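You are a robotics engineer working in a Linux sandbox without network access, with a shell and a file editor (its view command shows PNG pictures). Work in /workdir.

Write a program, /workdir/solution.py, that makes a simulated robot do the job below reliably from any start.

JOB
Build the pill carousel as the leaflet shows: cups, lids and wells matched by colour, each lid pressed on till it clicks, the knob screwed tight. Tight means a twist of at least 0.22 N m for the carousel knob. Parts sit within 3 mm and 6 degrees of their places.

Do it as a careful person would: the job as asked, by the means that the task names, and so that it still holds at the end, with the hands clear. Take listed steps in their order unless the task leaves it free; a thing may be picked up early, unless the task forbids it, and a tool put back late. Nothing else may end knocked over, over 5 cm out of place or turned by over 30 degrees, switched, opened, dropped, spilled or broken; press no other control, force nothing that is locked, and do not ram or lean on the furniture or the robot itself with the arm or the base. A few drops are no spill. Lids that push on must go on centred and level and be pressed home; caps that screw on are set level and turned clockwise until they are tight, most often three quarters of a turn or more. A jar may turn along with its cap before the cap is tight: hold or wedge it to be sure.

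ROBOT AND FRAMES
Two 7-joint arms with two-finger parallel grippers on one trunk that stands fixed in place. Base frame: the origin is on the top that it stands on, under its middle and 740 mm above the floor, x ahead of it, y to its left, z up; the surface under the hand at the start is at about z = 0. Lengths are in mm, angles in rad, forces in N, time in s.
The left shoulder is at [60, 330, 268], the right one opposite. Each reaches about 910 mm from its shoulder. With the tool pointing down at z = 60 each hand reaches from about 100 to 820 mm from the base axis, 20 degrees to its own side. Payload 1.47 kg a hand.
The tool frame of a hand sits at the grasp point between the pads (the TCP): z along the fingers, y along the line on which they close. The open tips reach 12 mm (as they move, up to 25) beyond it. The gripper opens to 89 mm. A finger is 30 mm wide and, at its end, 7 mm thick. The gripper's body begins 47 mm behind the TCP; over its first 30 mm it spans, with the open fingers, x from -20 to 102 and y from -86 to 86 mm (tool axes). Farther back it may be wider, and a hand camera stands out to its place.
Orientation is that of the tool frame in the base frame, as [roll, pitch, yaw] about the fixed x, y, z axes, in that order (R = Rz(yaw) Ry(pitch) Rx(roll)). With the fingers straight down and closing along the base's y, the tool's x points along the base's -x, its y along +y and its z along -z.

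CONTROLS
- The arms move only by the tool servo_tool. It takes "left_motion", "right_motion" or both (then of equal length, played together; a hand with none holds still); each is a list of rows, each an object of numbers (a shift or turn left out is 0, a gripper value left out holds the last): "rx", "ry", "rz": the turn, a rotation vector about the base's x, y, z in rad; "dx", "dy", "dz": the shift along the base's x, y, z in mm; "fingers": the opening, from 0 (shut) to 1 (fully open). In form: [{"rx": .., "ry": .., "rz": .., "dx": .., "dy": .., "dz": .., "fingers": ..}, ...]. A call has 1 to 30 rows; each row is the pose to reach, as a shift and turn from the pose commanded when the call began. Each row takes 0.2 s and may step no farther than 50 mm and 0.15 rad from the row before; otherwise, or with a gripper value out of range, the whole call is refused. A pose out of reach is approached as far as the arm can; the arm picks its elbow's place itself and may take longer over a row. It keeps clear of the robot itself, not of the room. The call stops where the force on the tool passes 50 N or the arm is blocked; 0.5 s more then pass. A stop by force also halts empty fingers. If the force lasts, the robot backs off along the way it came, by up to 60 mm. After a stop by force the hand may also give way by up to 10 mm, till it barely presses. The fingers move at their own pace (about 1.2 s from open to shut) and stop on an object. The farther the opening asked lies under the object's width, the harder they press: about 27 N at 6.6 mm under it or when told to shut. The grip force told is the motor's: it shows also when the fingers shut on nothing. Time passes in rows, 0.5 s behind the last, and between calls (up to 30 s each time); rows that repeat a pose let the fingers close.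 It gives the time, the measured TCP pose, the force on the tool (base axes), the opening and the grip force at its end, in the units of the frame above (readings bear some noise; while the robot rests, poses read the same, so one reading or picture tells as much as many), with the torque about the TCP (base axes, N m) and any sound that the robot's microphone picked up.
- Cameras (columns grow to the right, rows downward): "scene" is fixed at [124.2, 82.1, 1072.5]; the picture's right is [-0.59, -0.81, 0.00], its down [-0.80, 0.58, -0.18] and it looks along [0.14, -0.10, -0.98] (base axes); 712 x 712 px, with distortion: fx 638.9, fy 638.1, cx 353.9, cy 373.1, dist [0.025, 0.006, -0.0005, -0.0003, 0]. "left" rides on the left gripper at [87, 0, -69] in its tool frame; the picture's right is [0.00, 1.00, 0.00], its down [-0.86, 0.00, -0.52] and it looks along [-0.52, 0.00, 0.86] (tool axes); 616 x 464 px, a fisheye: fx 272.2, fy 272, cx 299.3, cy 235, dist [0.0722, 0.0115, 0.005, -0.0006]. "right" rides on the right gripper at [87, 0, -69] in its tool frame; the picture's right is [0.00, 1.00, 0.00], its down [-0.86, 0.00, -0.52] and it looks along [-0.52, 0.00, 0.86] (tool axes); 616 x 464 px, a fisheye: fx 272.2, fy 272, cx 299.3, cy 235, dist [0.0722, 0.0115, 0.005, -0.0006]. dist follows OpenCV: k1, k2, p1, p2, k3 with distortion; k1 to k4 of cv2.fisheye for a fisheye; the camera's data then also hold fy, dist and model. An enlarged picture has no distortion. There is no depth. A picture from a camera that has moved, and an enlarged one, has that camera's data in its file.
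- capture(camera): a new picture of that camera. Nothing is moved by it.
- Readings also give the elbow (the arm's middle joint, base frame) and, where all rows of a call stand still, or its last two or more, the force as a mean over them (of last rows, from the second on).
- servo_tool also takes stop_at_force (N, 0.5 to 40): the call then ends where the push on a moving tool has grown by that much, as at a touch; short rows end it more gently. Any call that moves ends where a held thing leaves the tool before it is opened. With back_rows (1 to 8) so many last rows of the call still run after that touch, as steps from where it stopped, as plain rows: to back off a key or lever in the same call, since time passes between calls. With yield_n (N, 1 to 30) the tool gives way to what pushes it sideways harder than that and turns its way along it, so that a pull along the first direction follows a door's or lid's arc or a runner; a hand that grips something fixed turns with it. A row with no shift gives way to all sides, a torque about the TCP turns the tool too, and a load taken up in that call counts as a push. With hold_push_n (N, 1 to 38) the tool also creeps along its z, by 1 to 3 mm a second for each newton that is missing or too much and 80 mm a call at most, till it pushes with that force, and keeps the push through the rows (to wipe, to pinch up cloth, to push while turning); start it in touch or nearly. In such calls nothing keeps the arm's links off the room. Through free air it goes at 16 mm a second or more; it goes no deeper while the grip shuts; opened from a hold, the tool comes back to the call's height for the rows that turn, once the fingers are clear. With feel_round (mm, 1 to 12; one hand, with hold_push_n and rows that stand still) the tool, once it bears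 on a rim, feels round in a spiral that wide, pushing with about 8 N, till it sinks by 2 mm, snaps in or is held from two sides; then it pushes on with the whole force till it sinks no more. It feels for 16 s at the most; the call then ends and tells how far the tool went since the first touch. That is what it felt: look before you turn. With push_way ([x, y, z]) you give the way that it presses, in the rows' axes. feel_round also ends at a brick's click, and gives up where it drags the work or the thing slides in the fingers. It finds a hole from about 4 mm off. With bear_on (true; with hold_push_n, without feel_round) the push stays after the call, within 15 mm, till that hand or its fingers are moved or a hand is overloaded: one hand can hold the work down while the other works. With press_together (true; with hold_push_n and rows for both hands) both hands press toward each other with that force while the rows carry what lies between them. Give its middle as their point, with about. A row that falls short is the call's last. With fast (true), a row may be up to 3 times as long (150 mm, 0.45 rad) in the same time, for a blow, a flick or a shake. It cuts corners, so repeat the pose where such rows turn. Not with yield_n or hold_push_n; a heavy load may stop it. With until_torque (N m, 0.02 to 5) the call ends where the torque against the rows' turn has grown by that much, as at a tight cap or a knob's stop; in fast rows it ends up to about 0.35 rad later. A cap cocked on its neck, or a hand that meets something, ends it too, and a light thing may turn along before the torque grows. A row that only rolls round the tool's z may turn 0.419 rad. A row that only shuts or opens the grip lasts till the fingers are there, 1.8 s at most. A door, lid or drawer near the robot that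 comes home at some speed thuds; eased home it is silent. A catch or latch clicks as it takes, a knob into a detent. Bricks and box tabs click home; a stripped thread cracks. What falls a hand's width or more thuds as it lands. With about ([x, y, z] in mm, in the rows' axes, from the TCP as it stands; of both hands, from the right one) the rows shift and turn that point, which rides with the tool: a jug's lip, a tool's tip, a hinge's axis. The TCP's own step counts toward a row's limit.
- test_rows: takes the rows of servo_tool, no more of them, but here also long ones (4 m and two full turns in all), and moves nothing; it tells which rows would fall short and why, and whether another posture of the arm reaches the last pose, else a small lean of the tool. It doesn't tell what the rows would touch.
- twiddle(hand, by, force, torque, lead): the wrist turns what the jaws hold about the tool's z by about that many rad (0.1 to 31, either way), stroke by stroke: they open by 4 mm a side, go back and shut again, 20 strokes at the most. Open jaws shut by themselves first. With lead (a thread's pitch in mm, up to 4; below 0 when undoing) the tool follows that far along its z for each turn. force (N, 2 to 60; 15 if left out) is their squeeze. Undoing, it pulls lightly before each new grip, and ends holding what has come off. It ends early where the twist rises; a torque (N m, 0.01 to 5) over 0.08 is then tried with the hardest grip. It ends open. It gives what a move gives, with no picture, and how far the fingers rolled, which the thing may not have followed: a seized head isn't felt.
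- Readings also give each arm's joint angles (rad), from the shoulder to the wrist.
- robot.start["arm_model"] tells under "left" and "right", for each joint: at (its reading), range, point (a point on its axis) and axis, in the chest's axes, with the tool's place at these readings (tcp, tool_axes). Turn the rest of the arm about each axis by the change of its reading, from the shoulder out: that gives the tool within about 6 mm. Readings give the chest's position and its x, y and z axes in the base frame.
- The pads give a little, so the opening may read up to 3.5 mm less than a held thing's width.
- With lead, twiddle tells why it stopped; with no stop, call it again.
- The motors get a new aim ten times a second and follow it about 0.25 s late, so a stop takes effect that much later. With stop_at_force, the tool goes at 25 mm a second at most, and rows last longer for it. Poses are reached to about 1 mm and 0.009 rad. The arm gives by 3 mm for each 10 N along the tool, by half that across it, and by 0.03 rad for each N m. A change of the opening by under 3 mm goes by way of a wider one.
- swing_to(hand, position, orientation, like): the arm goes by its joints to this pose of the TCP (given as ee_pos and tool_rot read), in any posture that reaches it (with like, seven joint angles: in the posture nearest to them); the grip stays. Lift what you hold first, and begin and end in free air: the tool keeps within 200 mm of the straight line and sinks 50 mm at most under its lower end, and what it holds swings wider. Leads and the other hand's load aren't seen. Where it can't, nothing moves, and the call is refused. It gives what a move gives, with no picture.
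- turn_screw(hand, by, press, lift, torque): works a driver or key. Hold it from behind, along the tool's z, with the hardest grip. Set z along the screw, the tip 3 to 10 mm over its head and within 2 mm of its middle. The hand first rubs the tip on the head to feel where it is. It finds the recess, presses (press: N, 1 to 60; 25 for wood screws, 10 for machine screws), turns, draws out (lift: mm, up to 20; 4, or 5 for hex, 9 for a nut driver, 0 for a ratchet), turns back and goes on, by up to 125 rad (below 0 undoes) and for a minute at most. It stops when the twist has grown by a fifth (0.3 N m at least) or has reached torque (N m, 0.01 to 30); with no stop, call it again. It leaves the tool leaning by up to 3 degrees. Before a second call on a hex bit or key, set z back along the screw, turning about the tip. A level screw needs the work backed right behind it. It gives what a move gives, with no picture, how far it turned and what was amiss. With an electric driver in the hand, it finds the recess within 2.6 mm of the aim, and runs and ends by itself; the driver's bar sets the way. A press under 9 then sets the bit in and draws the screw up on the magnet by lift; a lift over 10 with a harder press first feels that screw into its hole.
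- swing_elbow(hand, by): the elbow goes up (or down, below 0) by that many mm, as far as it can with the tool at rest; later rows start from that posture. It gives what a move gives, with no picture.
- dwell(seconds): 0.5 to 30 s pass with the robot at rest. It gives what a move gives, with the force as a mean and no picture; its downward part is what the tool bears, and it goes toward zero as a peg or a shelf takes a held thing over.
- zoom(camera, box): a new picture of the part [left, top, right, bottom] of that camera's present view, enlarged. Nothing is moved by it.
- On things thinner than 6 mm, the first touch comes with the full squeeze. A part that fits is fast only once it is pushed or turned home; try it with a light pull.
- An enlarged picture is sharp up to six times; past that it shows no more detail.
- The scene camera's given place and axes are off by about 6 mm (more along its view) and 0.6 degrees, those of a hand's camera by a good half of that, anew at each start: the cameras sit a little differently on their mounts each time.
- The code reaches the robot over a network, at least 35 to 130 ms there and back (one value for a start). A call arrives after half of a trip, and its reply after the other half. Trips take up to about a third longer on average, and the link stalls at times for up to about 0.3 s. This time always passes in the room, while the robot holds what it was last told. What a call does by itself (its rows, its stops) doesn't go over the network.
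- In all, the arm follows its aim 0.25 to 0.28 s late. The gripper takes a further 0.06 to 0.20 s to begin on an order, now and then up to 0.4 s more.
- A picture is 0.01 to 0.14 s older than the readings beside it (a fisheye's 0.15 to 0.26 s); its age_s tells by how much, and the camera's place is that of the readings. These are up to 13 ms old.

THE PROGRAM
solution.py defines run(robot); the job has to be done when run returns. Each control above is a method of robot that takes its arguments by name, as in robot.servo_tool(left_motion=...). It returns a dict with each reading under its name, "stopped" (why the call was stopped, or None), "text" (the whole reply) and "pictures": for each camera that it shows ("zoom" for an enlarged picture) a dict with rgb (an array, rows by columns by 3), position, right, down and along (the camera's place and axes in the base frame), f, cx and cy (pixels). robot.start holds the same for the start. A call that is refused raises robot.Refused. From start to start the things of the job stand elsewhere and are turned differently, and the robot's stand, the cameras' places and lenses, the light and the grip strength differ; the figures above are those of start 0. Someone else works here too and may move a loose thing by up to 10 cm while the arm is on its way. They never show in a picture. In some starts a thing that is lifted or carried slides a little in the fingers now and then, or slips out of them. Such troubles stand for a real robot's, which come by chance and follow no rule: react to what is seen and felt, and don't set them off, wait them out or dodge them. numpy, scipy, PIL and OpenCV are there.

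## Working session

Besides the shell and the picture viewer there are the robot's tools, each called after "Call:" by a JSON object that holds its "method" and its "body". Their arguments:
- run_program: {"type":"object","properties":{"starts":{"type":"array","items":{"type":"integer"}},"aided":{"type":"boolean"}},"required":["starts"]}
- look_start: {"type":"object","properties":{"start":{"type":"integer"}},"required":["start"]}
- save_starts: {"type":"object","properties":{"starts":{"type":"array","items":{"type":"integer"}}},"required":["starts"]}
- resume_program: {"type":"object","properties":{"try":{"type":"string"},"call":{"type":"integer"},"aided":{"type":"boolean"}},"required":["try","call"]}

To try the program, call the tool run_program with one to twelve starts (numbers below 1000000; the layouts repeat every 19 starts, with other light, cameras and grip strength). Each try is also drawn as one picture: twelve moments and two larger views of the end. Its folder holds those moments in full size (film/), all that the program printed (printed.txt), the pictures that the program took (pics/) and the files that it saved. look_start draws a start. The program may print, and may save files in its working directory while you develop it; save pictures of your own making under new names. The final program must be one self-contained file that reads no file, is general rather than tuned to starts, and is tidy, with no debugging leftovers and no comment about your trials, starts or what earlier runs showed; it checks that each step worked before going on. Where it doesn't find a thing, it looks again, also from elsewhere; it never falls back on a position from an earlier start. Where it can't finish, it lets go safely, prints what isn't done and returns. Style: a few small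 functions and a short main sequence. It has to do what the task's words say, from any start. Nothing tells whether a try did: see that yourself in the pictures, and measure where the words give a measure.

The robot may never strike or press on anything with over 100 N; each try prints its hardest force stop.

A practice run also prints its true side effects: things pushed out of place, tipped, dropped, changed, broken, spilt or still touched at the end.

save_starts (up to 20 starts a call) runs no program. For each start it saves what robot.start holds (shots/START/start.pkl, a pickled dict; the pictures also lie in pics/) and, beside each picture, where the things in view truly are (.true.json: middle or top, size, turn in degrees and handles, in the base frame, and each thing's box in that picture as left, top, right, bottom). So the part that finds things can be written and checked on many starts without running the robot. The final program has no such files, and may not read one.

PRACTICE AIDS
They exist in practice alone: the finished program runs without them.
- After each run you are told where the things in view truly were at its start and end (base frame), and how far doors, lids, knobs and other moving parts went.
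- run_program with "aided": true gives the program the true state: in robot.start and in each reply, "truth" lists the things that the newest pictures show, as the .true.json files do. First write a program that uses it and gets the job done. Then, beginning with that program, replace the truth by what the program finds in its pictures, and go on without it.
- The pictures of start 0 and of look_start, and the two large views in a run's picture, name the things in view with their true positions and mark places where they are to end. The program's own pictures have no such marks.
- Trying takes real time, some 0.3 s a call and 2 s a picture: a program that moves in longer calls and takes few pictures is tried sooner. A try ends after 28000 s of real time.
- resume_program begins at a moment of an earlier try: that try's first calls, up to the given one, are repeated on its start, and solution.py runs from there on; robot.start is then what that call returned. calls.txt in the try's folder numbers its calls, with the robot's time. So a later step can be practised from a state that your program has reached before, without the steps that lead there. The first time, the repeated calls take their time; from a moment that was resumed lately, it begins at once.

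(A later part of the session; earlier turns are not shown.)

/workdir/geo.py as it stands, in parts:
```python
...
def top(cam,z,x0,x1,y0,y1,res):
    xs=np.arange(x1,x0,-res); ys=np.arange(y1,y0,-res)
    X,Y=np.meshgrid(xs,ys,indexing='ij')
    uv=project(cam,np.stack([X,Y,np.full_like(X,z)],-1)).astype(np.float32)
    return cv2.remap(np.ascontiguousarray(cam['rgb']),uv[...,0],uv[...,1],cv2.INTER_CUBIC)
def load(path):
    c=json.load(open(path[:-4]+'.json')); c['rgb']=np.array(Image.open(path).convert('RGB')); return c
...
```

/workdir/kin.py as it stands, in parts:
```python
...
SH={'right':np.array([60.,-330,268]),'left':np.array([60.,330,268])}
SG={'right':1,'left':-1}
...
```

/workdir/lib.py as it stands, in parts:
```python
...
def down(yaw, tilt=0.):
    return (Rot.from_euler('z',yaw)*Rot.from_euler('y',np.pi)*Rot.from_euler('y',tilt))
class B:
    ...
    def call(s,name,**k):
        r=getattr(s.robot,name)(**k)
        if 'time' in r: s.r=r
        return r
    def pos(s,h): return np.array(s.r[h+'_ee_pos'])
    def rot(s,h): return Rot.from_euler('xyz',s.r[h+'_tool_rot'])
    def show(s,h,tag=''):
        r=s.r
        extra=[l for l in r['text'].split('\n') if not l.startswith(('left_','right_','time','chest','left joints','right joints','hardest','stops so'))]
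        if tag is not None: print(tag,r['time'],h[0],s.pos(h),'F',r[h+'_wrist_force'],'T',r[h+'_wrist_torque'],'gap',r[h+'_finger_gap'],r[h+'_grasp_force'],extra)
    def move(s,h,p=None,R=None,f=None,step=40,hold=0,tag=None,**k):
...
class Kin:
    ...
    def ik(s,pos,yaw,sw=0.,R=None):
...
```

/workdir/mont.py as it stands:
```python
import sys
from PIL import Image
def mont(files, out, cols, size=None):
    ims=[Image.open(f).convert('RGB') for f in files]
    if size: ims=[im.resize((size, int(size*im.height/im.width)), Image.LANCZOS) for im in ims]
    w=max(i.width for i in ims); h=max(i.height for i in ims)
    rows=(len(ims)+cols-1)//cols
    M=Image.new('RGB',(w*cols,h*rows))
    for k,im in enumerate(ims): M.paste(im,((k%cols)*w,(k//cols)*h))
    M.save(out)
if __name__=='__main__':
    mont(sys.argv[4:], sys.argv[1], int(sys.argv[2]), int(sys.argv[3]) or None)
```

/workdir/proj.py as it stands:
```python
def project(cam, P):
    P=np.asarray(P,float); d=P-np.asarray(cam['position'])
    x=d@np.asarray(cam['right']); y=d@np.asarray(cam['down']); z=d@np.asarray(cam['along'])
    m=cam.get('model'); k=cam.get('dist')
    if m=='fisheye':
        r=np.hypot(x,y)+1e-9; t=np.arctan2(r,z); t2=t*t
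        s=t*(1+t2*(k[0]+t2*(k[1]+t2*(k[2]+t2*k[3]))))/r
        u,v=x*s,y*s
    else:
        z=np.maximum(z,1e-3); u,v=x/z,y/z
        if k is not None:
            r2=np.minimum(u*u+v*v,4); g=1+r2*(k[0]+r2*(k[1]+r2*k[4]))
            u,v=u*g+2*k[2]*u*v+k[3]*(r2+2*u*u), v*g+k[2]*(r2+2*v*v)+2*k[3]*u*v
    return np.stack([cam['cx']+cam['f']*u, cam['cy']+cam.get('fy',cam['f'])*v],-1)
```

```bash
cd /workdir; d=$(ls -d runs/* | tail -1); head -14 $d/printed.txt | cut -c1-320; tail -1 $d/calls.txt; python3 mont.py v/m.png 5 400 $d/pics/*zoom.png
```

```text
table 89 17.4 l [480.1 130.3  12.1] F [-0.6, -0.3, 0.8] T [-0.03, -0.01, -0.02] gap 88.6 0.3 ["stopped in row 21 (left hand): the force on the tool changed by as much as was asked; the commanded pose now lies on the row's line, as far along as the tool got"]
table 41 22.4 l [480.3 129.6  24.2] F [-0.6, 0.3, 1.7] T [0.01, 0.02, 0.0] gap 40.7 0.4 ["stopped in row 13 (left hand): the force on the tool changed by as much as was asked; the commanded pose now lies on the row's line, as far along as the tool got"]
table 0 27.3 l [480.1 129.8  24.4] F [0.2, -0.8, 0.5] T [0.02, -0.01, 0.0] gap 0.0 18.4 ["stopped in row 13 (left hand): the force on the tool changed by as much as was asked; the commanded pose now lies on the row's line, as far along as the tool got"]
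disc 37.8 l [255.9  62.9  44.6] F [-0.6, 0.1, -0.2] T [0.03, -0.04, -0.01] gap 0.0 18.4 ["stopped in row 7 (left hand): the force on the tool changed by as much as was asked; the commanded pose now lies on the row's line, as far along as the tool got"]
rim 44.8 l [256.7  49.5  52.2] F [0.2, -0.3, -0.5] T [0.01, 0.0, 0.03] gap 0.0 18.7 ["stopped in row 14 (left hand): the force on the tool changed by as much as was asked; the commanded pose now lies on the row's line, as far along as the tool got"]
post 52.7 l [259.9 -36.8 124.4] F [0.6, 0.2, -0.4] T [0.0, -0.04, 0.01] gap 0.0 18.3 ["stopped in row 19 (left hand): the force on the tool changed by as much as was asked; the commanded pose now lies on the row's line, as far along as the tool got"]
grip 60.9 l [435.   33.2  44.3] F [-0.4, -0.5, -0.2] T [-0.02, 0.01, -0.02] gap 32.8 27.8 []
lifted 62.0 l [433.4  33.3 159.6] F [-0.2, -0.6, -0.5] T [-0.01, -0.01, 0.03] gap 32.8 27.4 []
cup down 69.6 l [257.6  30.5  58.3] F [-0.9, 0.9, 0.3] T [0.03, 0.05, 0.01] gap 32.8 27.9 ["stopped in row 16 (left hand): the force on the tool changed by as much as was asked; the commanded pose now lies on the row's line, as far along as the tool got"]
open 71.5 l [256.   31.3  57.6] F [0.1, -0.3, 0.2] T [-0.02, 0.04, -0.04] gap 48.1 0.1 []
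grip 88.3 r [ 386.4 -257.8   25.9] F [0.4, 0.0, 1.2] T [0.01, 0.0, 0.01] gap 39.8 27.6 []
lifted 89.7 r [ 385.9 -257.9  160.9] F [0.4, 0.8, 0.9] T [-0.01, 0.03, 0.0] gap 39.8 27.6 []
lid touch 97.3 r [257.3  31.7  79.4] F [-0.5, -0.1, 0.5] T [0.0, 0.01, 0.01] gap 39.8 26.8 ["stopped in row 11 (right hand): the force on the tool changed by as much as was asked; the commanded pose now lies on the row's line, as far along as the tool got"]
push 98.1 r [256.3  31.3  78.3] F [0.0, 0.2, -0.1] T [-0.05, 0.03, 0.0] gap 39.8 27.4 []
62 111.7 s swing_to
```

View /workdir/v/m.png

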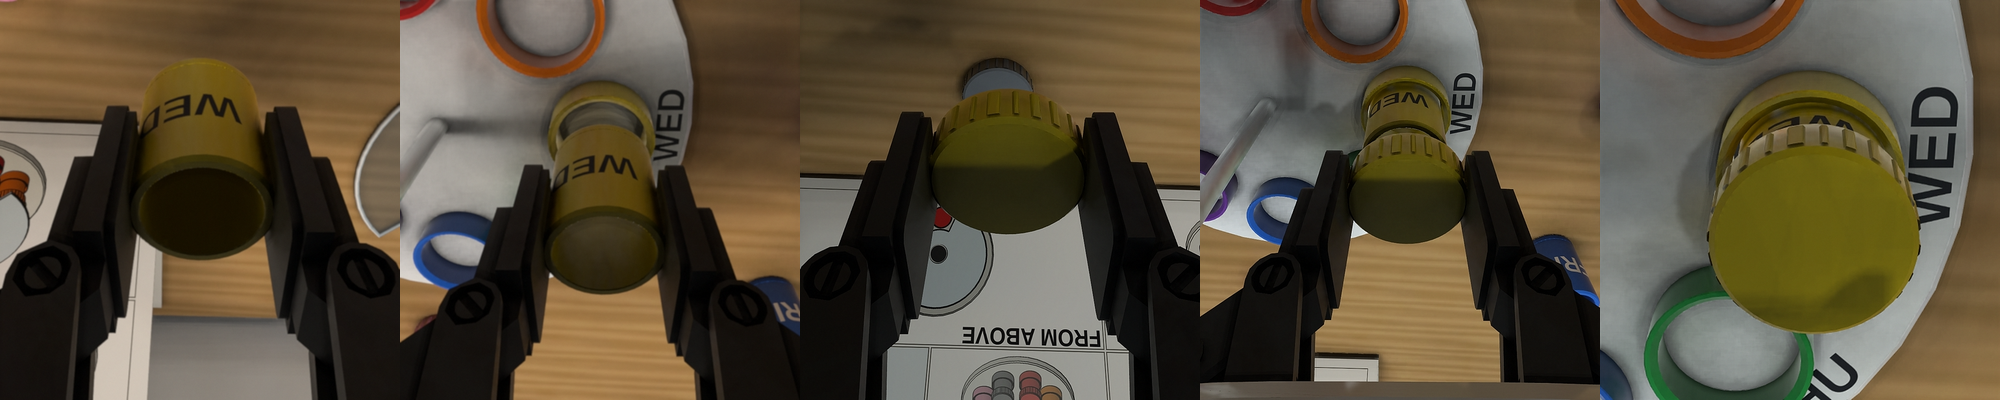

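```bash
cd /workdir; cat > exp.py <<'EOF'
def shot(b,h,P,rad):
    c=b.robot.capture(camera=h)['pictures'][h]
    u=project(c,np.array(P,float)); s=c['f']*rad/np.linalg.norm(np.array(P)-c['position'])
    return b.robot.zoom(camera=h,box=[int(u[0]-s),int(u[1]-s),int(u[0]+s),int(u[1]+s)])['pictures']['zoom']
def swing(b,h,pos,yaw,sw=0.):
    d=np.array(pos)-SH[h]; az=np.arctan2(d[1],d[0]); q7=SG[h]*((az+sw-yaw)%(2*np.pi)-np.pi); q7=np.clip(q7,-3,3)
    qs=ik(h,np.array(pos,float),down(yaw).as_matrix(),q7); q=min(qs,key=lambda q:abs(q[2])+abs(q[0]-SG[h]*az))
    try:
        r=b.call('swing_to',hand=h,position=[float(x) for x in pos],orientation=down(yaw).as_euler('xyz').tolist(),like=q.tolist())
        if sw: print('swing',q,np.array(r[h+'_joint angles']),r['time'],r['stopped'])
        return True
    except b.robot.Refused as e: print('refused',pos,yaw,q,e)
def at(b,h,xy,z,yaw,**k): return b.move(h,[xy[0],xy[1],z],down(yaw),**k)
def pick(b,h,xy,z,yaw,w,top=160,sw=0):
    swing(b,h,[xy[0],xy[1],top],yaw,sw); at(b,h,xy,z+30,yaw,f=w+14,hold=3); at(b,h,xy,z,yaw,hold=1,step=10)
    b.move(h,f=0,tag='grip'); at(b,h,xy,top,yaw)
def run(robot):
    b=B(robot)
    c=np.array([259.2,-37.]); W=lambda k,r=68:c+r*np.array([np.cos(np.radians(182-45*k)),np.sin(np.radians(182-45*k))])
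    h='left'; y=0.
    pick(b,h,[194,129],54,y,24,top=175); shot(b,h,b.pos(h)-[0,0,20],45)
    swing(b,h,[*c,175],y); at(b,h,c,162,y,hold=2); shot(b,h,b.pos(h)-[0,0,40],50)
    at(b,h,c,140,y,step=1.5,stop_at_force=5,tag='sleeve in'); at(b,h,c,60,y,step=4,stop_at_force=5,tag='sleeve down')
    b.move(h,f=36); at(b,h,c,160,y)
    # cover: notch direction = yaw-? 
    y=np.radians(-22.5+180)
    pick(b,h,[560,236],31,y,32,top=160); shot(b,h,b.pos(h)-[0,0,20],110)
    y=np.radians(2)
    swing(b,h,[*c,160],y); at(b,h,c,140,y,hold=2); shot(b,h,b.pos(h)-[0,0,20],50)
    at(b,h,c,120,y,step=1.5,stop_at_force=5,tag='cover in'); at(b,h,c,85,y,step=3,stop_at_force=5,tag='cover down')
    b.move(h,f=46); at(b,h,c,160,y); shot(b,h,[*c,60],110); shot(b,h,[*c,90],30)
    swing(b,h,[330,300,200],-np.pi/2)
    h='right'
    for p,y,sw in (([175,-362],np.radians(164),2.6),([147.5,-177],np.radians(240),2.6),([147.5,-177],np.radians(240),-2.6)):
        if swing(b,h,[*p,140],y,sw):
            print(b.robot.test_rows(right_motion=[{'dz':-115}])['text'])
            b.call('dwell',seconds=.5); z=shot(b,h,[*p,10],40); b.robot.capture(camera='scene')
EOF
cat lib.py kin.py proj.py exp.py > solution.py
```

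```text
(no output)
```

Call:
{"method": "resume_program", "body": {"try": "005_start10", "call": 62}}

```text
start 10: the program crashed; ended at 143 s after 22 calls; force stops 0; side effects: pc cover is still touched; picture: runs/006_start10/film.png
truly, at the start (base frame, mm): carousel base middle [259.0, -37.0, 50.0], turned -88.0 degrees; red pill cup middle [88.0, 197.0, 21.0], turned -87.0 degrees; orange pill cup middle [385.0, 248.0, 21.0], turned 138.0 degrees; yellow pill cup middle [434.0, 33.0, 21.0], turned -72.0 degrees; green pill cup middle [380.0, 335.0, 21.0], turned -54.0 degrees; blue pill cup middle [380.0, 137.0, 21.0], turned -107.0 degrees; purple pill cup middle [256.0, 151.0, 21.0], turned -9.0 degrees; pink pill cup middle [249.0, 247.0, 21.0], turned 78.0 degrees; grey pill cup middle [317.0, 184.0, 21.0], turned 106.0 degrees; spacer sleeve middle [194.0, 129.0, 26.0], turned -116.0 degrees; carousel cover middle [560.0, 236.0, 13.0], turned -43.0 degrees; red cup lid middle [329.0, -190.0, 7.0], turned -75.0 degrees; orange cup lid middle [318.0, -353.0, 7.0], turned -106.0 degrees; yellow cup lid middle [386.0, -258.0, 7.0], turned 173.0 degrees; green cup lid middle [214.0, -219.0, 7.0], turned -92.0 degrees; blue cup lid middle [175.0, -362.0, 7.0], turned -73.0 degrees
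truly, at the end (base frame, mm): carousel base middle [259.0, -37.0, 50.0], turned -88.0 degrees; orange pill cup middle [385.0, 248.0, 21.0], turned 138.0 degrees; yellow pill cup middle [257.0, 31.0, 35.0], turned -73.0 degrees; green pill cup middle [380.0, 335.0, 21.0], turned -54.0 degrees; blue pill cup middle [380.0, 137.0, 21.0], turned -107.0 degrees; purple pill cup middle [256.0, 151.0, 21.0], turned -9.0 degrees; pink pill cup middle [249.0, 247.0, 21.0], turned 78.0 degrees; grey pill cup middle [317.0, 184.0, 21.0], turned 106.0 degrees; spacer sleeve middle [259.0, -37.0, 40.0], turned -115.0 degrees; carousel cover middle [560.0, 236.0, 142.0], turned -43.0 degrees; red cup lid middle [329.0, -190.0, 7.0], turned -75.0 degrees; orange cup lid middle [318.0, -353.0, 7.0], turned -106.0 degrees; yellow cup lid middle [257.0, 31.0, 53.0], turned 173.0 degrees; green cup lid middle [214.0, -219.0, 7.0], turned -92.0 degrees; blue cup lid middle [175.0, -362.0, 7.0], turned -73.0 degrees; purple cup lid middle [316.0, -264.0, 7.0], turned -69.0 degrees
grip 119.0 l [194.3 128.   53.4] F [0.3, 0.1, -0.1] T [0.02, -0.01, 0.01] gap 24.0 27.4 []
sleeve in 127.1 l [260.1 -37.1 140.8] F [-0.4, -0.3, -1.3] T [-0.01, 0.0, -0.03] gap 24.0 28.0 []
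sleeve down 131.9 l [259.2 -36.7  67.2] F [0.2, -0.1, 0.4] T [0.01, 0.0, -0.02] gap 24.0 27.8 ["stopped in row 21 (left hand): the force on the tool changed by as much as was asked; the commanded pose now lies on the row's line, as far along as the tool got"]
grip 141.8 l [560.4 235.4  31.1] F [0.7, 0.0, -0.8] T [0.05, 0.0, 0.04] gap 31.6 27.5 []
Traceback (most recent call last):
  File "solution.py", line 135, in run
    pick(b,h,[560,236],31,y,32,top=160); shot(b,h,b.pos(h)-[0,0,20],110)
                                         ~~~~^^^^^^^^^^^^^^^^^^^^^^^^^^^
  File "solution.py", line 112, in shot
    return b.robot.zoom(camera=h,box=[int(u[0]-s),int(u[1]-s),int(u[0]+s),int(u[1]+s)])['pictures']['zoom']
           ~~~~~~~~~~~~^^^^^^^^^^^^^^^^^^^^^^^^^^^^^^^^^^^^^^^^^^^^^^^^^^^^^^^^^^^^^^^^
Refused: 536 is not a number from 0 to 464
```

```bash
cd /workdir; d=$(ls -d runs/* | tail -1); head -8 $d/printed.txt | cut -c1-220; tail -1 $d/calls.txt; ls $d/pics/*zoom.png | wc -l;  python3 mont.py v/m.png 5 400 $d/pics/*zoom.png $(ls $d/pics/*scene.png | tail -1)
```

```text
grip 119.0 l [194.3 128.   53.4] F [0.3, 0.1, -0.1] T [0.02, -0.01, 0.01] gap 24.0 27.4 []
sleeve in 127.1 l [260.1 -37.1 140.8] F [-0.4, -0.3, -1.3] T [-0.01, 0.0, -0.03] gap 24.0 28.0 []
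sleeve down 131.9 l [259.2 -36.7  67.2] F [0.2, -0.1, 0.4] T [0.01, 0.0, -0.02] gap 24.0 27.8 ["stopped in row 21 (left hand): the force on the tool changed by as much as was asked; the commanded pose now lies on the row
grip 141.8 l [560.4 235.4  31.1] F [0.7, 0.0, -0.8] T [0.05, 0.0, 0.04] gap 31.6 27.5 []
Traceback (most recent call last):
83 143.3 s capture
2ls: cannot access 'runs/006_start10/pics/*scene.png': No such file or directory
```

View /workdir/v/m.png

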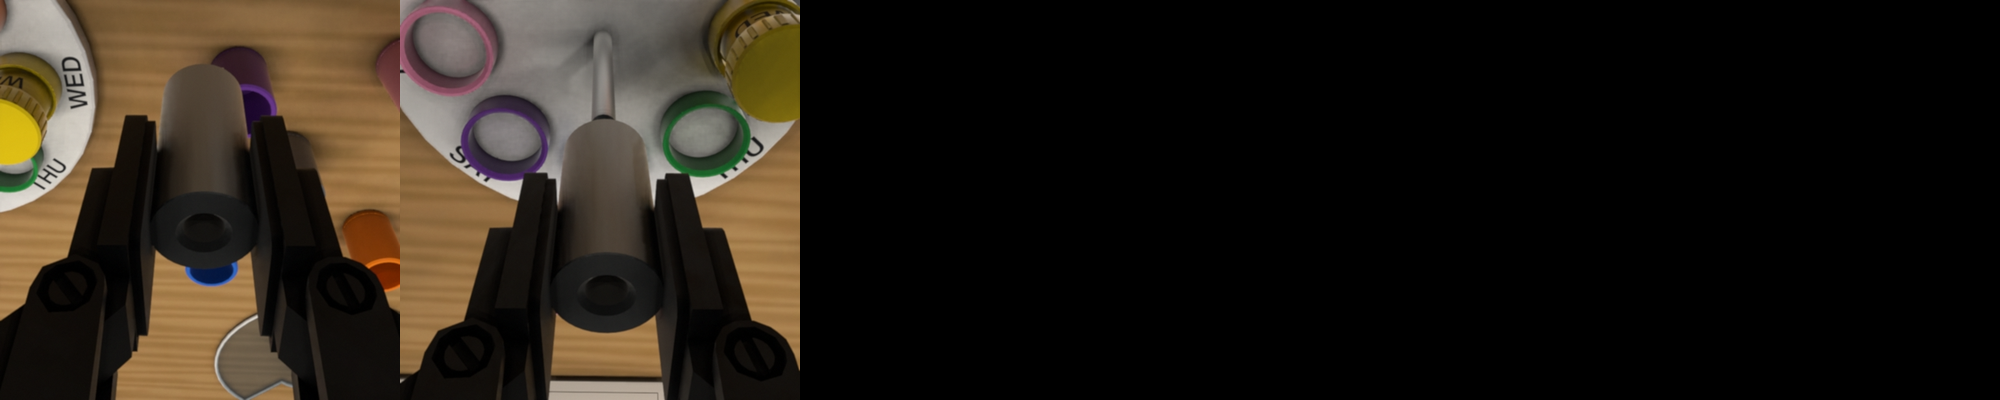

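```bash
cd /workdir; python3 - <<'EOF'
s=open('exp.py').read()
s=s.replace("box=[int(u[0]-s),int(u[1]-s),int(u[0]+s),int(u[1]+s)]","box=[max(0,int(u[0]-s)),max(0,int(u[1]-s)),min(616,int(u[0]+s)),min(464,int(u[1]+s))]")
a=s.index("    pick(b,h,[194,129]"); e=s.index("shot(b,h,b.pos(h)-[0,0,20],110)")
s=s[:a]+"    "+s[e:]
open('exp.py','w').write(s)
EOF
cat lib.py kin.py proj.py exp.py > solution.py
```

```text
(no output)
```

Call:
{"method": "resume_program", "body": {"try": "006_start10", "call": 82}}

```text
start 10: the program ran to its end; ended at 175 s after 28 calls; force stops 0; side effects: none; picture: runs/007_start10/film.png
truly, at the start (base frame, mm): carousel base middle [259.0, -37.0, 50.0], turned -88.0 degrees; red pill cup middle [88.0, 197.0, 21.0], turned -87.0 degrees; orange pill cup middle [385.0, 248.0, 21.0], turned 138.0 degrees; yellow pill cup middle [434.0, 33.0, 21.0], turned -72.0 degrees; green pill cup middle [380.0, 335.0, 21.0], turned -54.0 degrees; blue pill cup middle [380.0, 137.0, 21.0], turned -107.0 degrees; purple pill cup middle [256.0, 151.0, 21.0], turned -9.0 degrees; pink pill cup middle [249.0, 247.0, 21.0], turned 78.0 degrees; grey pill cup middle [317.0, 184.0, 21.0], turned 106.0 degrees; spacer sleeve middle [194.0, 129.0, 26.0], turned -116.0 degrees; carousel cover middle [560.0, 236.0, 13.0], turned -43.0 degrees; red cup lid middle [329.0, -190.0, 7.0], turned -75.0 degrees; orange cup lid middle [318.0, -353.0, 7.0], turned -106.0 degrees; yellow cup lid middle [386.0, -258.0, 7.0], turned 173.0 degrees; green cup lid middle [214.0, -219.0, 7.0], turned -92.0 degrees; blue cup lid middle [175.0, -362.0, 7.0], turned -73.0 degrees
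truly, at the end (base frame, mm): carousel base middle [276.0, -42.0, 50.0], turned -89.0 degrees; red pill cup middle [88.0, 197.0, 21.0], turned -87.0 degrees; orange pill cup middle [385.0, 248.0, 21.0], turned 138.0 degrees; yellow pill cup middle [275.0, 26.0, 35.0], turned -74.0 degrees; green pill cup middle [380.0, 335.0, 21.0], turned -54.0 degrees; blue pill cup middle [380.0, 137.0, 21.0], turned -107.0 degrees; purple pill cup middle [256.0, 151.0, 21.0], turned -9.0 degrees; pink pill cup middle [249.0, 247.0, 21.0], turned 78.0 degrees; grey pill cup middle [317.0, 184.0, 21.0], turned 106.0 degrees; spacer sleeve middle [276.0, -42.0, 40.0], turned -118.0 degrees; carousel cover middle [276.0, -42.0, 79.0], turned 149.0 degrees; red cup lid middle [329.0, -190.0, 7.0], turned -75.0 degrees; orange cup lid middle [318.0, -353.0, 7.0], turned -106.0 degrees; yellow cup lid middle [275.0, 26.0, 53.0], turned 172.0 degrees; green cup lid middle [214.0, -219.0, 7.0], turned -92.0 degrees; blue cup lid middle [175.0, -362.0, 7.0], turned -73.0 degrees
cover in 151.2 l [259.2 -37.3 128.8] F [-1.3, -0.1, 0.1] T [-0.01, 0.05, -0.01] gap 31.5 28.1 ["stopped in row 10 (left hand): the force on the tool changed by as much as was asked; the commanded pose now lies on the row's line, as far along as the tool got"]
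cover down 152.7 l [259.1 -37.  119.7] F [-2.4, -0.9, -1.8] T [-0.03, 0.06, -0.04] gap 31.5 28.0 ["stopped in row 5 (left hand): the force on the tool changed by as much as was asked; the commanded pose now lies on the row's line, as far along as the tool got"]
refused [175, -362, 140] 2.8623399732707004 [-0.94 -0.68  0.39  2.86 -2.84 -0.95  2.61] it found no way there; nothing moved
swing [ 0.17 -0.49  0.64  2.69 -2.77 -0.89  2.6 ] [ 0.11 -0.52  0.67  2.7  -2.74 -0.9   2.55] 164.2 None
right hand would fall short: row 1 (row 1: the arm would meet the robot's body; short by 6.0 mm and 0.0 rad; no clear posture reaches the last pose from here; it does with the tool turned by [0.14, 0.227, 0.0] rad about the base axes)
swing [ 1.93 -0.49 -0.64  2.69  2.77 -0.89 -2.6 ] [ 1.96 -0.5  -0.65  2.69  2.76 -0.9  -2.57] 173.6 None
every row is in reach
```

```bash
cd /workdir; d=$(ls -d runs/* | tail -1); head -3 $d/printed.txt | cut -c1-220; tail -1 $d/calls.txt; ls $d/pics/*zoom.png | wc -l;  python3 mont.py v/m.png 4 450 $d/pics/*zoom.png $(ls $d/pics/*scene.png | head -1)
```

```text
cover in 151.2 l [259.2 -37.3 128.8] F [-1.3, -0.1, 0.1] T [-0.01, 0.05, -0.01] gap 31.5 28.1 ["stopped in row 10 (left hand): the force on the tool changed by as much as was asked; the commanded pose now lies on the row
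cover down 152.7 l [259.1 -37.  119.7] F [-2.4, -0.9, -1.8] T [-0.03, 0.06, -0.04] gap 31.5 28.0 ["stopped in row 5 (left hand): the force on the tool changed by as much as was asked; the commanded pose now lies on the r
refused [175, -362, 140] 2.8623399732707004 [-0.94 -0.68  0.39  2.86 -2.84 -0.95  2.61] it found no way there; nothing moved
109 174.9 s capture
6
```

View /workdir/v/m.png

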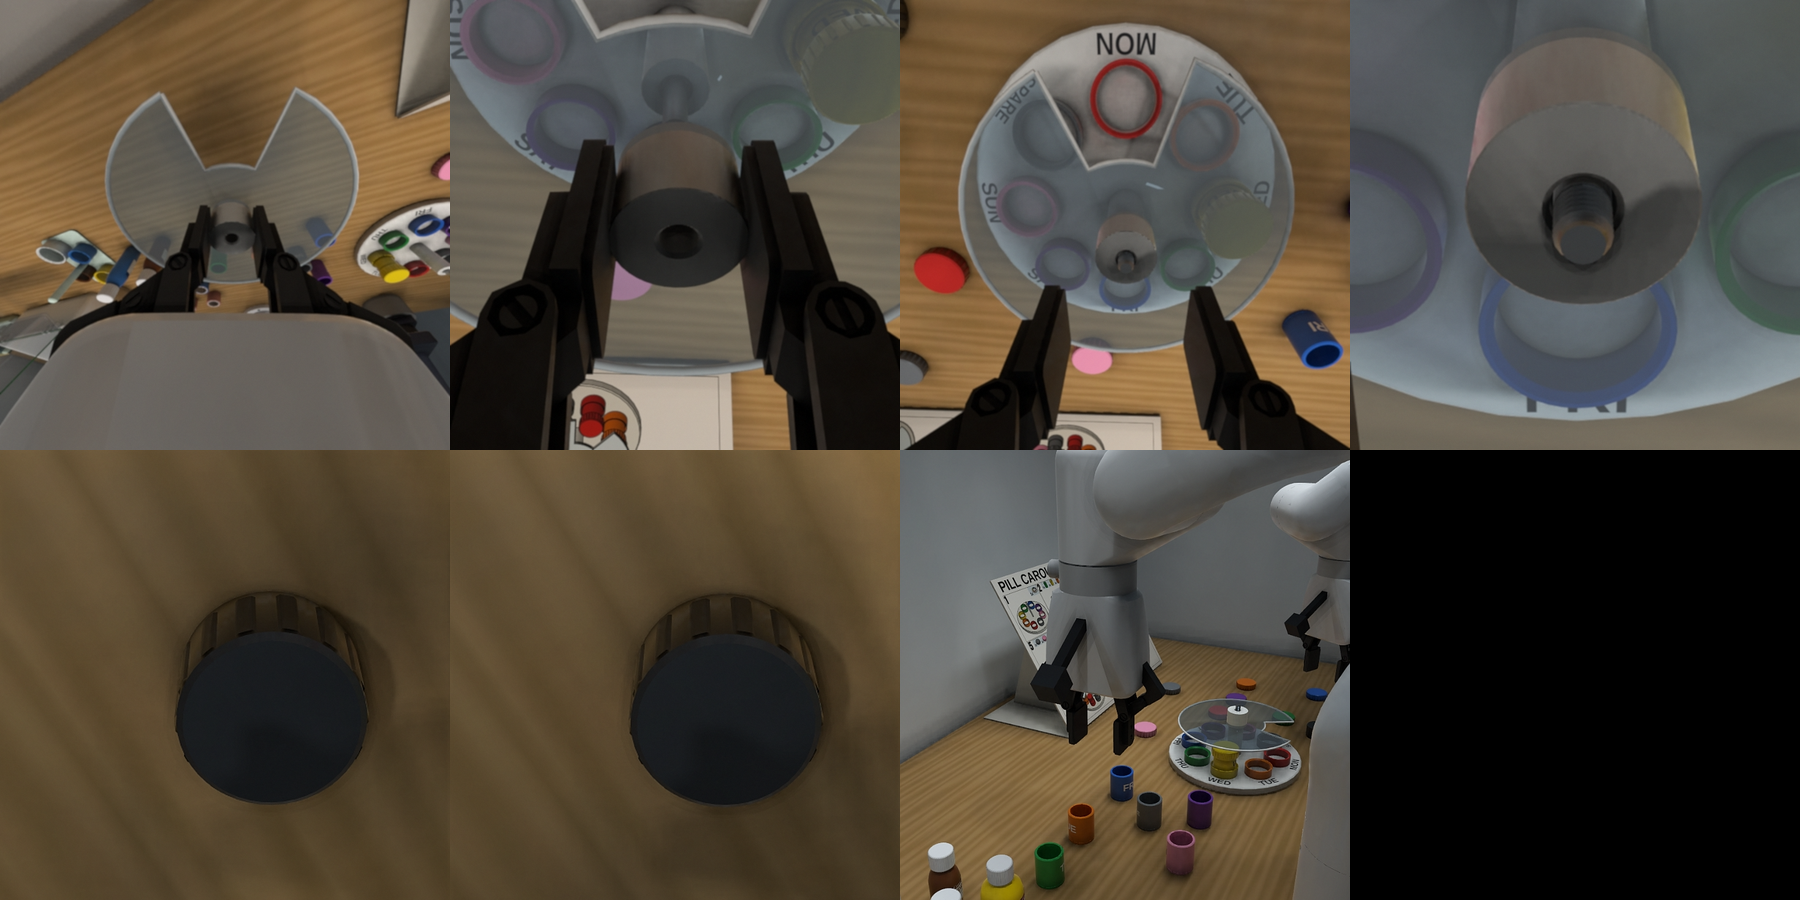

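```bash
cd /workdir; d=runs/007_start10; tail -14 $d/calls.txt | tr '\n' ';'; ls $d/film; python3 mont.py v/m.png 5 360 $(ls $d/film/* | tail -3) $d/pics/*scene.png
```

```text
96 155.0 s zoom;97 159.9 s swing_to;98 164.2 s swing_to;99 164.3 s test_rows;100 165.3 s dwell;101 165.4 s capture;102 165.5 s zoom;103 165.6 s capture;104 173.6 s swing_to;105 173.6 s test_rows;106 174.7 s dwell;107 174.8 s capture;108 174.8 s zoom;109 174.9 s capture;00_105s.png
01_114s.png
02_123s.png
03_133s.png
04_141s.png
05_151s.png
06_151s.png
07_160s.png
08_166s.png
09_175s.png
10_175s.png
11_175s.png
```

View /workdir/v/m.png

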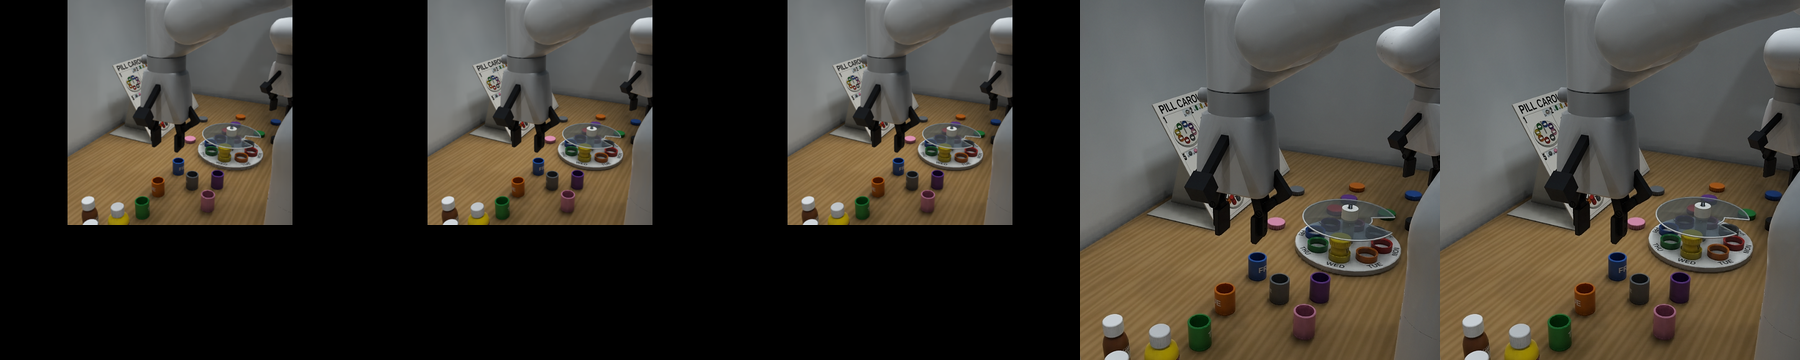

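```bash
cd /workdir; python3 - <<'EOF'
from geo import *
import glob
c=load(sorted(glob.glob('runs/007_start10/pics/*zoom.png'))[-1])
for z in (18,22):
    im=top(c,z,100,200,-230,-130,0.2).astype(int); m=(im[...,2]>=im[...,0])&(im.sum(-1)>20)
    n,l,st,ce=cv2.connectedComponentsWithStats(m.astype(np.uint8)); k=1+st[1:,4].argmax()
    print(st[k]*.2,200-ce[k][1]*.2,-130-ce[k][0]*.2)
s=open('exp.py').read()
s=s[:s.index('def run(')]+'''def run(robot):
    b=B(robot); h='right'; y=np.radians(240); p=np.array([KX,KY])
    at(b,h,p,60,y,f=55,hold=2); at(b,h,p,30,y,step=10,hold=1); b.move(h,f=0,tag='grip'); b.move(h,f=55); p=b.pos(h)[:2]
    y-=np.pi/2; at(b,h,p,30,y,hold=2); b.move(h,f=0,tag='grip'); p=b.pos(h)[:2]
    at(b,h,p,160,y); shot(b,h,b.pos(h)-[0,0,20],45)
    c=np.array([276.2,-42.])
    at(b,h,c,160,y,hold=2); at(b,h,c,138,y,hold=2); shot(b,h,b.pos(h)-[0,0,25],45)
    at(b,h,c,110,y,step=1.5,stop_at_force=5,tag='knob down'); shot(b,h,b.pos(h)-[0,0,25],45)
'''.replace('KX','%.1f'%(200-ce[k][1]*.2)).replace('KY','%.1f'%(-130-ce[k][0]*.2))
open('exp.py','w').write(s)
EOF
cat lib.py kin.py proj.py exp.py > solution.py
```

```text
[  38.    30.8   33.6   33.  4255.8] 152.58640913576767 -184.68746651628365
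[  36.6   30.2   33.    32.4 4085.4] 153.40396533999117 -182.95401184706515
```

Call:
{"method": "resume_program", "body": {"try": "007_start10", "call": 109}}

```text
start 10: the program ran to its end; ended at 193 s after 16 calls; force stops 0; side effects: pc knob is still touched; picture: runs/008_start10/film.png
truly, at the start (base frame, mm): carousel base middle [259.0, -37.0, 50.0], turned -88.0 degrees; red pill cup middle [88.0, 197.0, 21.0], turned -87.0 degrees; orange pill cup middle [385.0, 248.0, 21.0], turned 138.0 degrees; yellow pill cup middle [434.0, 33.0, 21.0], turned -72.0 degrees; green pill cup middle [380.0, 335.0, 21.0], turned -54.0 degrees; blue pill cup middle [380.0, 137.0, 21.0], turned -107.0 degrees; purple pill cup middle [256.0, 151.0, 21.0], turned -9.0 degrees; pink pill cup middle [249.0, 247.0, 21.0], turned 78.0 degrees; grey pill cup middle [317.0, 184.0, 21.0], turned 106.0 degrees; spacer sleeve middle [194.0, 129.0, 26.0], turned -116.0 degrees; carousel cover middle [560.0, 236.0, 13.0], turned -43.0 degrees; red cup lid middle [329.0, -190.0, 7.0], turned -75.0 degrees; orange cup lid middle [318.0, -353.0, 7.0], turned -106.0 degrees; yellow cup lid middle [386.0, -258.0, 7.0], turned 173.0 degrees; green cup lid middle [214.0, -219.0, 7.0], turned -92.0 degrees; blue cup lid middle [175.0, -362.0, 7.0], turned -73.0 degrees
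truly, at the end (base frame, mm): carousel base middle [277.0, -39.0, 50.0], turned -93.0 degrees; orange pill cup middle [385.0, 248.0, 21.0], turned 138.0 degrees; yellow pill cup middle [281.0, 29.0, 35.0], turned -77.0 degrees; green pill cup middle [380.0, 335.0, 21.0], turned -54.0 degrees; blue pill cup middle [380.0, 137.0, 21.0], turned -107.0 degrees; purple pill cup middle [256.0, 151.0, 21.0], turned -9.0 degrees; pink pill cup middle [249.0, 247.0, 21.0], turned 78.0 degrees; grey pill cup middle [317.0, 184.0, 21.0], turned 106.0 degrees; spacer sleeve middle [278.0, -39.0, 40.0], turned -121.0 degrees; carousel cover middle [277.0, -39.0, 79.0], turned 154.0 degrees; red cup lid middle [329.0, -190.0, 7.0], turned -75.0 degrees; orange cup lid middle [318.0, -353.0, 7.0], turned -106.0 degrees; yellow cup lid middle [281.0, 29.0, 53.0], turned 168.0 degrees; green cup lid middle [214.0, -219.0, 7.0], turned -92.0 degrees; blue cup lid middle [175.0, -362.0, 7.0], turned -73.0 degrees; purple cup lid middle [316.0, -264.0, 7.0], turned -69.0 degrees
grip 179.6 r [ 152.6 -182.4   30.3] F [-0.1, 0.0, 0.4] T [0.0, 0.0, 0.02] gap 33.5 27.6 []
grip 185.6 r [ 154.  -182.3   29.4] F [0.0, 0.3, 1.5] T [-0.02, 0.0, -0.02] gap 33.5 27.9 []
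knob down 192.5 r [275.2 -42.4 129.5] F [-0.2, -0.7, 0.6] T [-0.02, 0.03, -0.04] gap 33.5 27.7 ["stopped in row 8 (right hand): the force on the tool changed by as much as was asked; the commanded pose now lies on the row's line, as far along as the tool got"]
```

```bash
cd /workdir; d=$(ls -d runs/* | tail -1); tail -1 $d/calls.txt;  python3 mont.py v/m.png 4 450 $d/pics/*zoom.png
```

```text
125 192.7 s zoom
```

View /workdir/v/m.png

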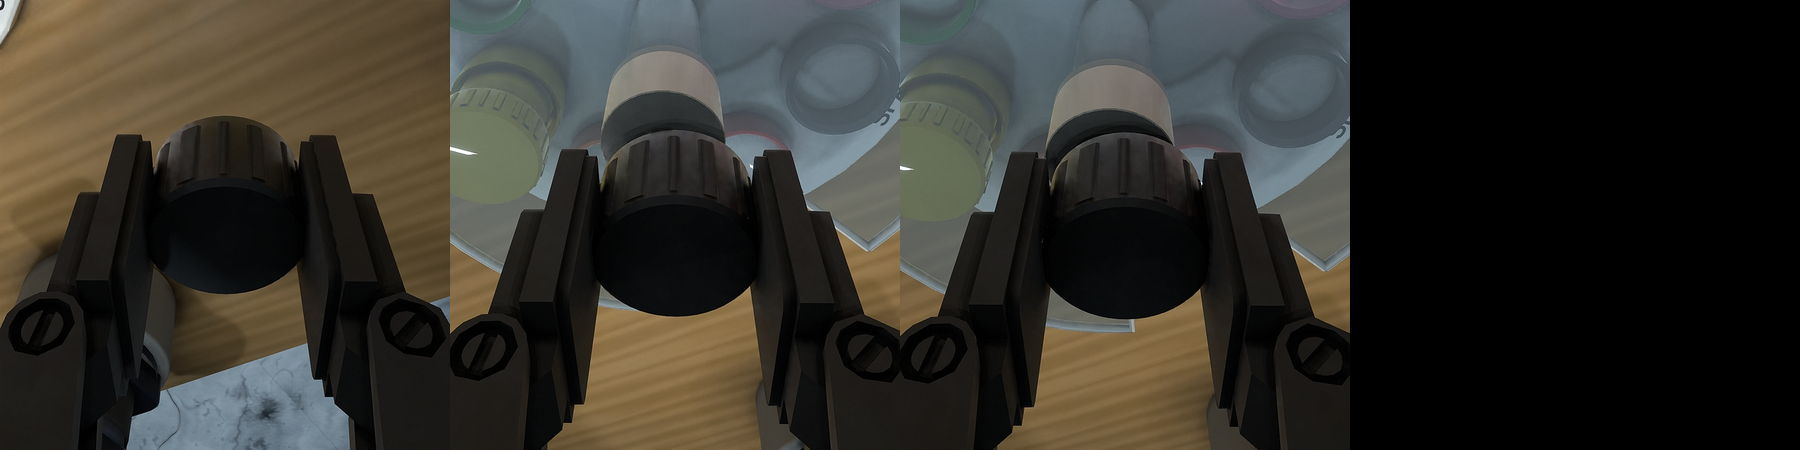

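```bash
cd /workdir; python3 - <<'EOF'
s=open('exp.py').read()
s=s[:s.index('def run(')]+'''def run(robot):
    b=B(robot); h='right'; y=np.radians(150)
    c=np.array([277.4,-39.])
    at(b,h,b.pos(h),138,y); at(b,h,c,138,y,hold=2); at(b,h,c,138,y,hold=2,tag='above')
    at(b,h,c,110,y,step=1.5,stop_at_force=5,tag='knob down')
    b.move(h,hold=6,hold_push_n=6,tag='push'); shot(b,h,b.pos(h)-[0,0,25],45)
    print(b.r["right joints allow a turn about the tool's z of"], b.r['right_joint angles'])
    for i in range(4):
        r=b.call('twiddle',hand=h,by=3.,force=20,torque=0.3,lead=1.25); b.show(h,'tw'); print(r['right_tool_rot'])
    shot(b,h,b.pos(h)-[0,0,25],45)
'''
open('exp.py','w').write(s)
EOF
cat lib.py kin.py proj.py exp.py > solution.py
```

```text
(no output)
```

Call:
{"method": "resume_program", "body": {"try": "008_start10", "call": 125}}

```text
start 10: the program ran to its end; ended at 306 s after 13 calls; force stops 0; side effects: none; picture: runs/009_start10/film.png
truly, at the start (base frame, mm): carousel base middle [259.0, -37.0, 50.0], turned -88.0 degrees; red pill cup middle [88.0, 197.0, 21.0], turned -87.0 degrees; orange pill cup middle [385.0, 248.0, 21.0], turned 138.0 degrees; yellow pill cup middle [434.0, 33.0, 21.0], turned -72.0 degrees; green pill cup middle [380.0, 335.0, 21.0], turned -54.0 degrees; blue pill cup middle [380.0, 137.0, 21.0], turned -107.0 degrees; purple pill cup middle [256.0, 151.0, 21.0], turned -9.0 degrees; pink pill cup middle [249.0, 247.0, 21.0], turned 78.0 degrees; grey pill cup middle [317.0, 184.0, 21.0], turned 106.0 degrees; spacer sleeve middle [194.0, 129.0, 26.0], turned -116.0 degrees; carousel cover middle [560.0, 236.0, 13.0], turned -43.0 degrees; red cup lid middle [329.0, -190.0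, 7.0], turned -75.0 degrees; orange cup lid middle [318.0, -353.0, 7.0], turned -106.0 degrees; yellow cup lid middle [386.0, -258.0, 7.0], turned 173.0 degrees; green cup lid middle [214.0, -219.0, 7.0], turned -92.0 degrees; blue cup lid middle [175.0, -362.0, 7.0], turned -73.0 degrees
truly, at the end (base frame, mm): carousel base middle [277.0, -40.0, 50.0], turned -93.0 degrees; red pill cup middle [88.0, 197.0, 21.0], turned -87.0 degrees; orange pill cup middle [385.0, 248.0, 21.0], turned 138.0 degrees; yellow pill cup middle [281.0, 29.0, 35.0], turned -77.0 degrees; green pill cup middle [380.0, 335.0, 21.0], turned -54.0 degrees; blue pill cup middle [380.0, 137.0, 21.0], turned -107.0 degrees; purple pill cup middle [256.0, 151.0, 21.0], turned -9.0 degrees; pink pill cup middle [249.0, 247.0, 21.0], turned 78.0 degrees; grey pill cup middle [317.0, 184.0, 21.0], turned 106.0 degrees; spacer sleeve middle [277.0, -39.0, 40.0], turned -121.0 degrees; carousel cover middle [277.0, -39.0, 79.0], turned 154.0 degrees; red cup lid middle [329.0, -190.0, 7.0], turned -75.0 degrees; orange cup lid middle [318.0, -353.0, 7.0], turned -106.0 degrees; yellow cup lid middle [281.0, 29.0, 53.0], turned 168.0 degrees; green cup lid middle [214.0, -219.0, 7.0], turned -92.0 degrees; blue cup lid middle [175.0, -362.0, 7.0], turned -73.0 degrees
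above 195.7 r [277.1 -39.3 137.7] F [-1.1, -0.6, 0.1] T [-0.01, -0.02, -0.02] gap 33.5 28.0 []
knob down 197.9 r [278.  -39.9 127.8] F [0.9, -3.5, -0.8] T [-0.01, -0.1, 0.0] gap 33.5 28.1 ["stopped in row 8 (right hand): the force on the tool changed by as much as was asked; the commanded pose now lies on the row's line, as far along as the tool got"]
push 199.8 r [278.  -39.9 127.8] F [0.6, -4.5, 5.6] T [-0.07, -0.01, 0.0] gap 33.5 27.9 []
[4.014, -2.443] [3.065, -0.648, -1.78, 2.077, 2.395, -1.052, -0.955]
tw 208.1 r [276.2 -38.1 125.3] F [0.1, -0.5, -0.5] T [0.03, 0.01, -0.03] gap 50.4 0.0 ['fingers rolled: 3.002', 'strokes: 2']
[3.137, -0.005, 2.754]
tw 248.7 r [276.9 -39.8 125. ] F [1.0, -0.3, 0.0] T [-0.03, 0.02, 0.01] gap 50.4 0.1 ['fingers rolled: 3.002', 'strokes: 5']
[3.134, -0.007, 2.894]
tw 281.8 r [278.  -39.3 125.3] F [0.6, 0.0, 0.4] T [0.0, -0.02, -0.01] gap 50.4 0.0 ['fingers rolled: 3.002', 'strokes: 4']
[3.128, -0.005, 3.044]
tw 305.9 r [277.2 -39.8 124.7] F [0.3, -0.8, -0.2] T [0.02, 0.0, -0.01] gap 50.4 0.1 ['fingers rolled: 3.002', 'strokes: 3']
[3.126, 0.0, -3.103]
```

```bash
cd /workdir; d=$(ls -d runs/* | tail -1); cat $d/printed.txt | cut -c1-500 | head -7; tail -12 $d/calls.txt | tr '\n' ';';  python3 mont.py v/m.png 4 450 $d/pics/*zoom.png
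```

```text
above 195.7 r [277.1 -39.3 137.7] F [-1.1, -0.6, 0.1] T [-0.01, -0.02, -0.02] gap 33.5 28.0 []
knob down 197.9 r [278.  -39.9 127.8] F [0.9, -3.5, -0.8] T [-0.01, -0.1, 0.0] gap 33.5 28.1 ["stopped in row 8 (right hand): the force on the tool changed by as much as was asked; the commanded pose now lies on the row's line, as far along as the tool got"]
push 199.8 r [278.  -39.9 127.8] F [0.6, -4.5, 5.6] T [-0.07, -0.01, 0.0] gap 33.5 27.9 []
[4.014, -2.443] [3.065, -0.648, -1.78, 2.077, 2.395, -1.052, -0.955]
tw 208.1 r [276.2 -38.1 125.3] F [0.1, -0.5, -0.5] T [0.03, 0.01, -0.03] gap 50.4 0.0 ['fingers rolled: 3.002', 'strokes: 2']
[3.137, -0.005, 2.754]
tw 248.7 r [276.9 -39.8 125. ] F [1.0, -0.3, 0.0] T [-0.03, 0.02, 0.01] gap 50.4 0.1 ['fingers rolled: 3.002', 'strokes: 5']
127 194.5 s servo_tool;128 195.7 s servo_tool;129 197.9 s servo_tool;130 199.8 s servo_tool;131 199.9 s capture;132 200.0 s zoom;133 208.1 s twiddle;134 248.7 s twiddle;135 281.8 s twiddle;136 305.9 s twiddle;137 305.9 s capture;138 306.0 s zoom;
```

View /workdir/v/m.png

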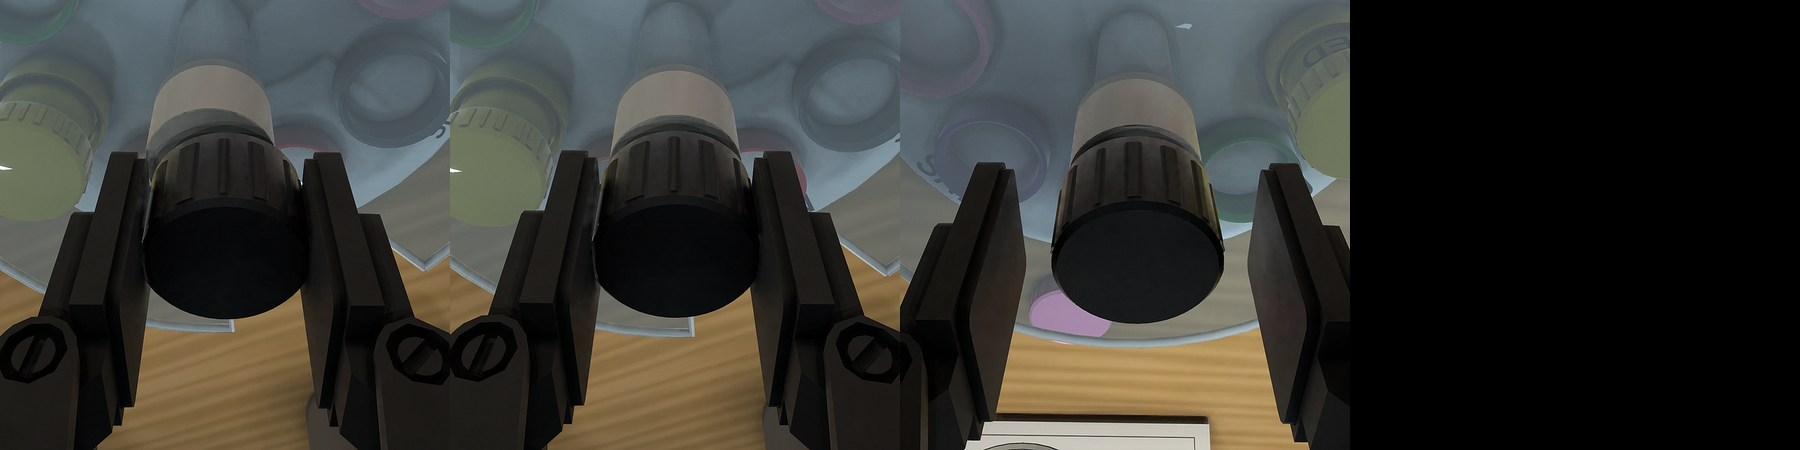

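```bash
cd /workdir; python3 - <<'EOF'
s=open('exp.py').read()
s=s[:s.index('def run(')]+'''def roll(b,h,a,step=0.4,**k):
    n=int(np.ceil(abs(a)/step)); z=b.rot(h).as_matrix()[:,2]
    return b.call('servo_tool',**{h+'_motion':[dict(zip(('rx','ry','rz'),(z*a*i/n).tolist())) for i in range(1,n+1)]},**k)
def run(robot):
    b=B(robot); h='right'
    c=np.array([277.4,-39.4]); K="right joints allow a turn about the tool's z of"
    at(b,h,c,125,b.rot(h).as_euler('xyz')[2]+np.pi,hold=1)
    for s in range(6):
        a=-2.6-b.r['right_joint angles'][6]
        roll(b,h,a); print(np.array(b.r['right_joint angles']),b.r['time'],b.r['right_tool_rot'])
        b.move(h,f=0,tag='grip'); b.move(h,hold=4,hold_push_n=5,tag='push')
        for i in range(4):
            r=roll(b,h,1.25,step=0.25,hold_push_n=5,until_torque=0.15); b.show(h,'roll')
            if r['stopped']: break
        if r['stopped']: break
        b.move(h,f=50)
    print(np.array(b.r['right_joint angles']))
    shot(b,h,b.pos(h)-[0,0,25],45)
'''
open('exp.py','w').write(s)
EOF
cat lib.py kin.py proj.py exp.py > solution.py
```

```text
(no output)
```

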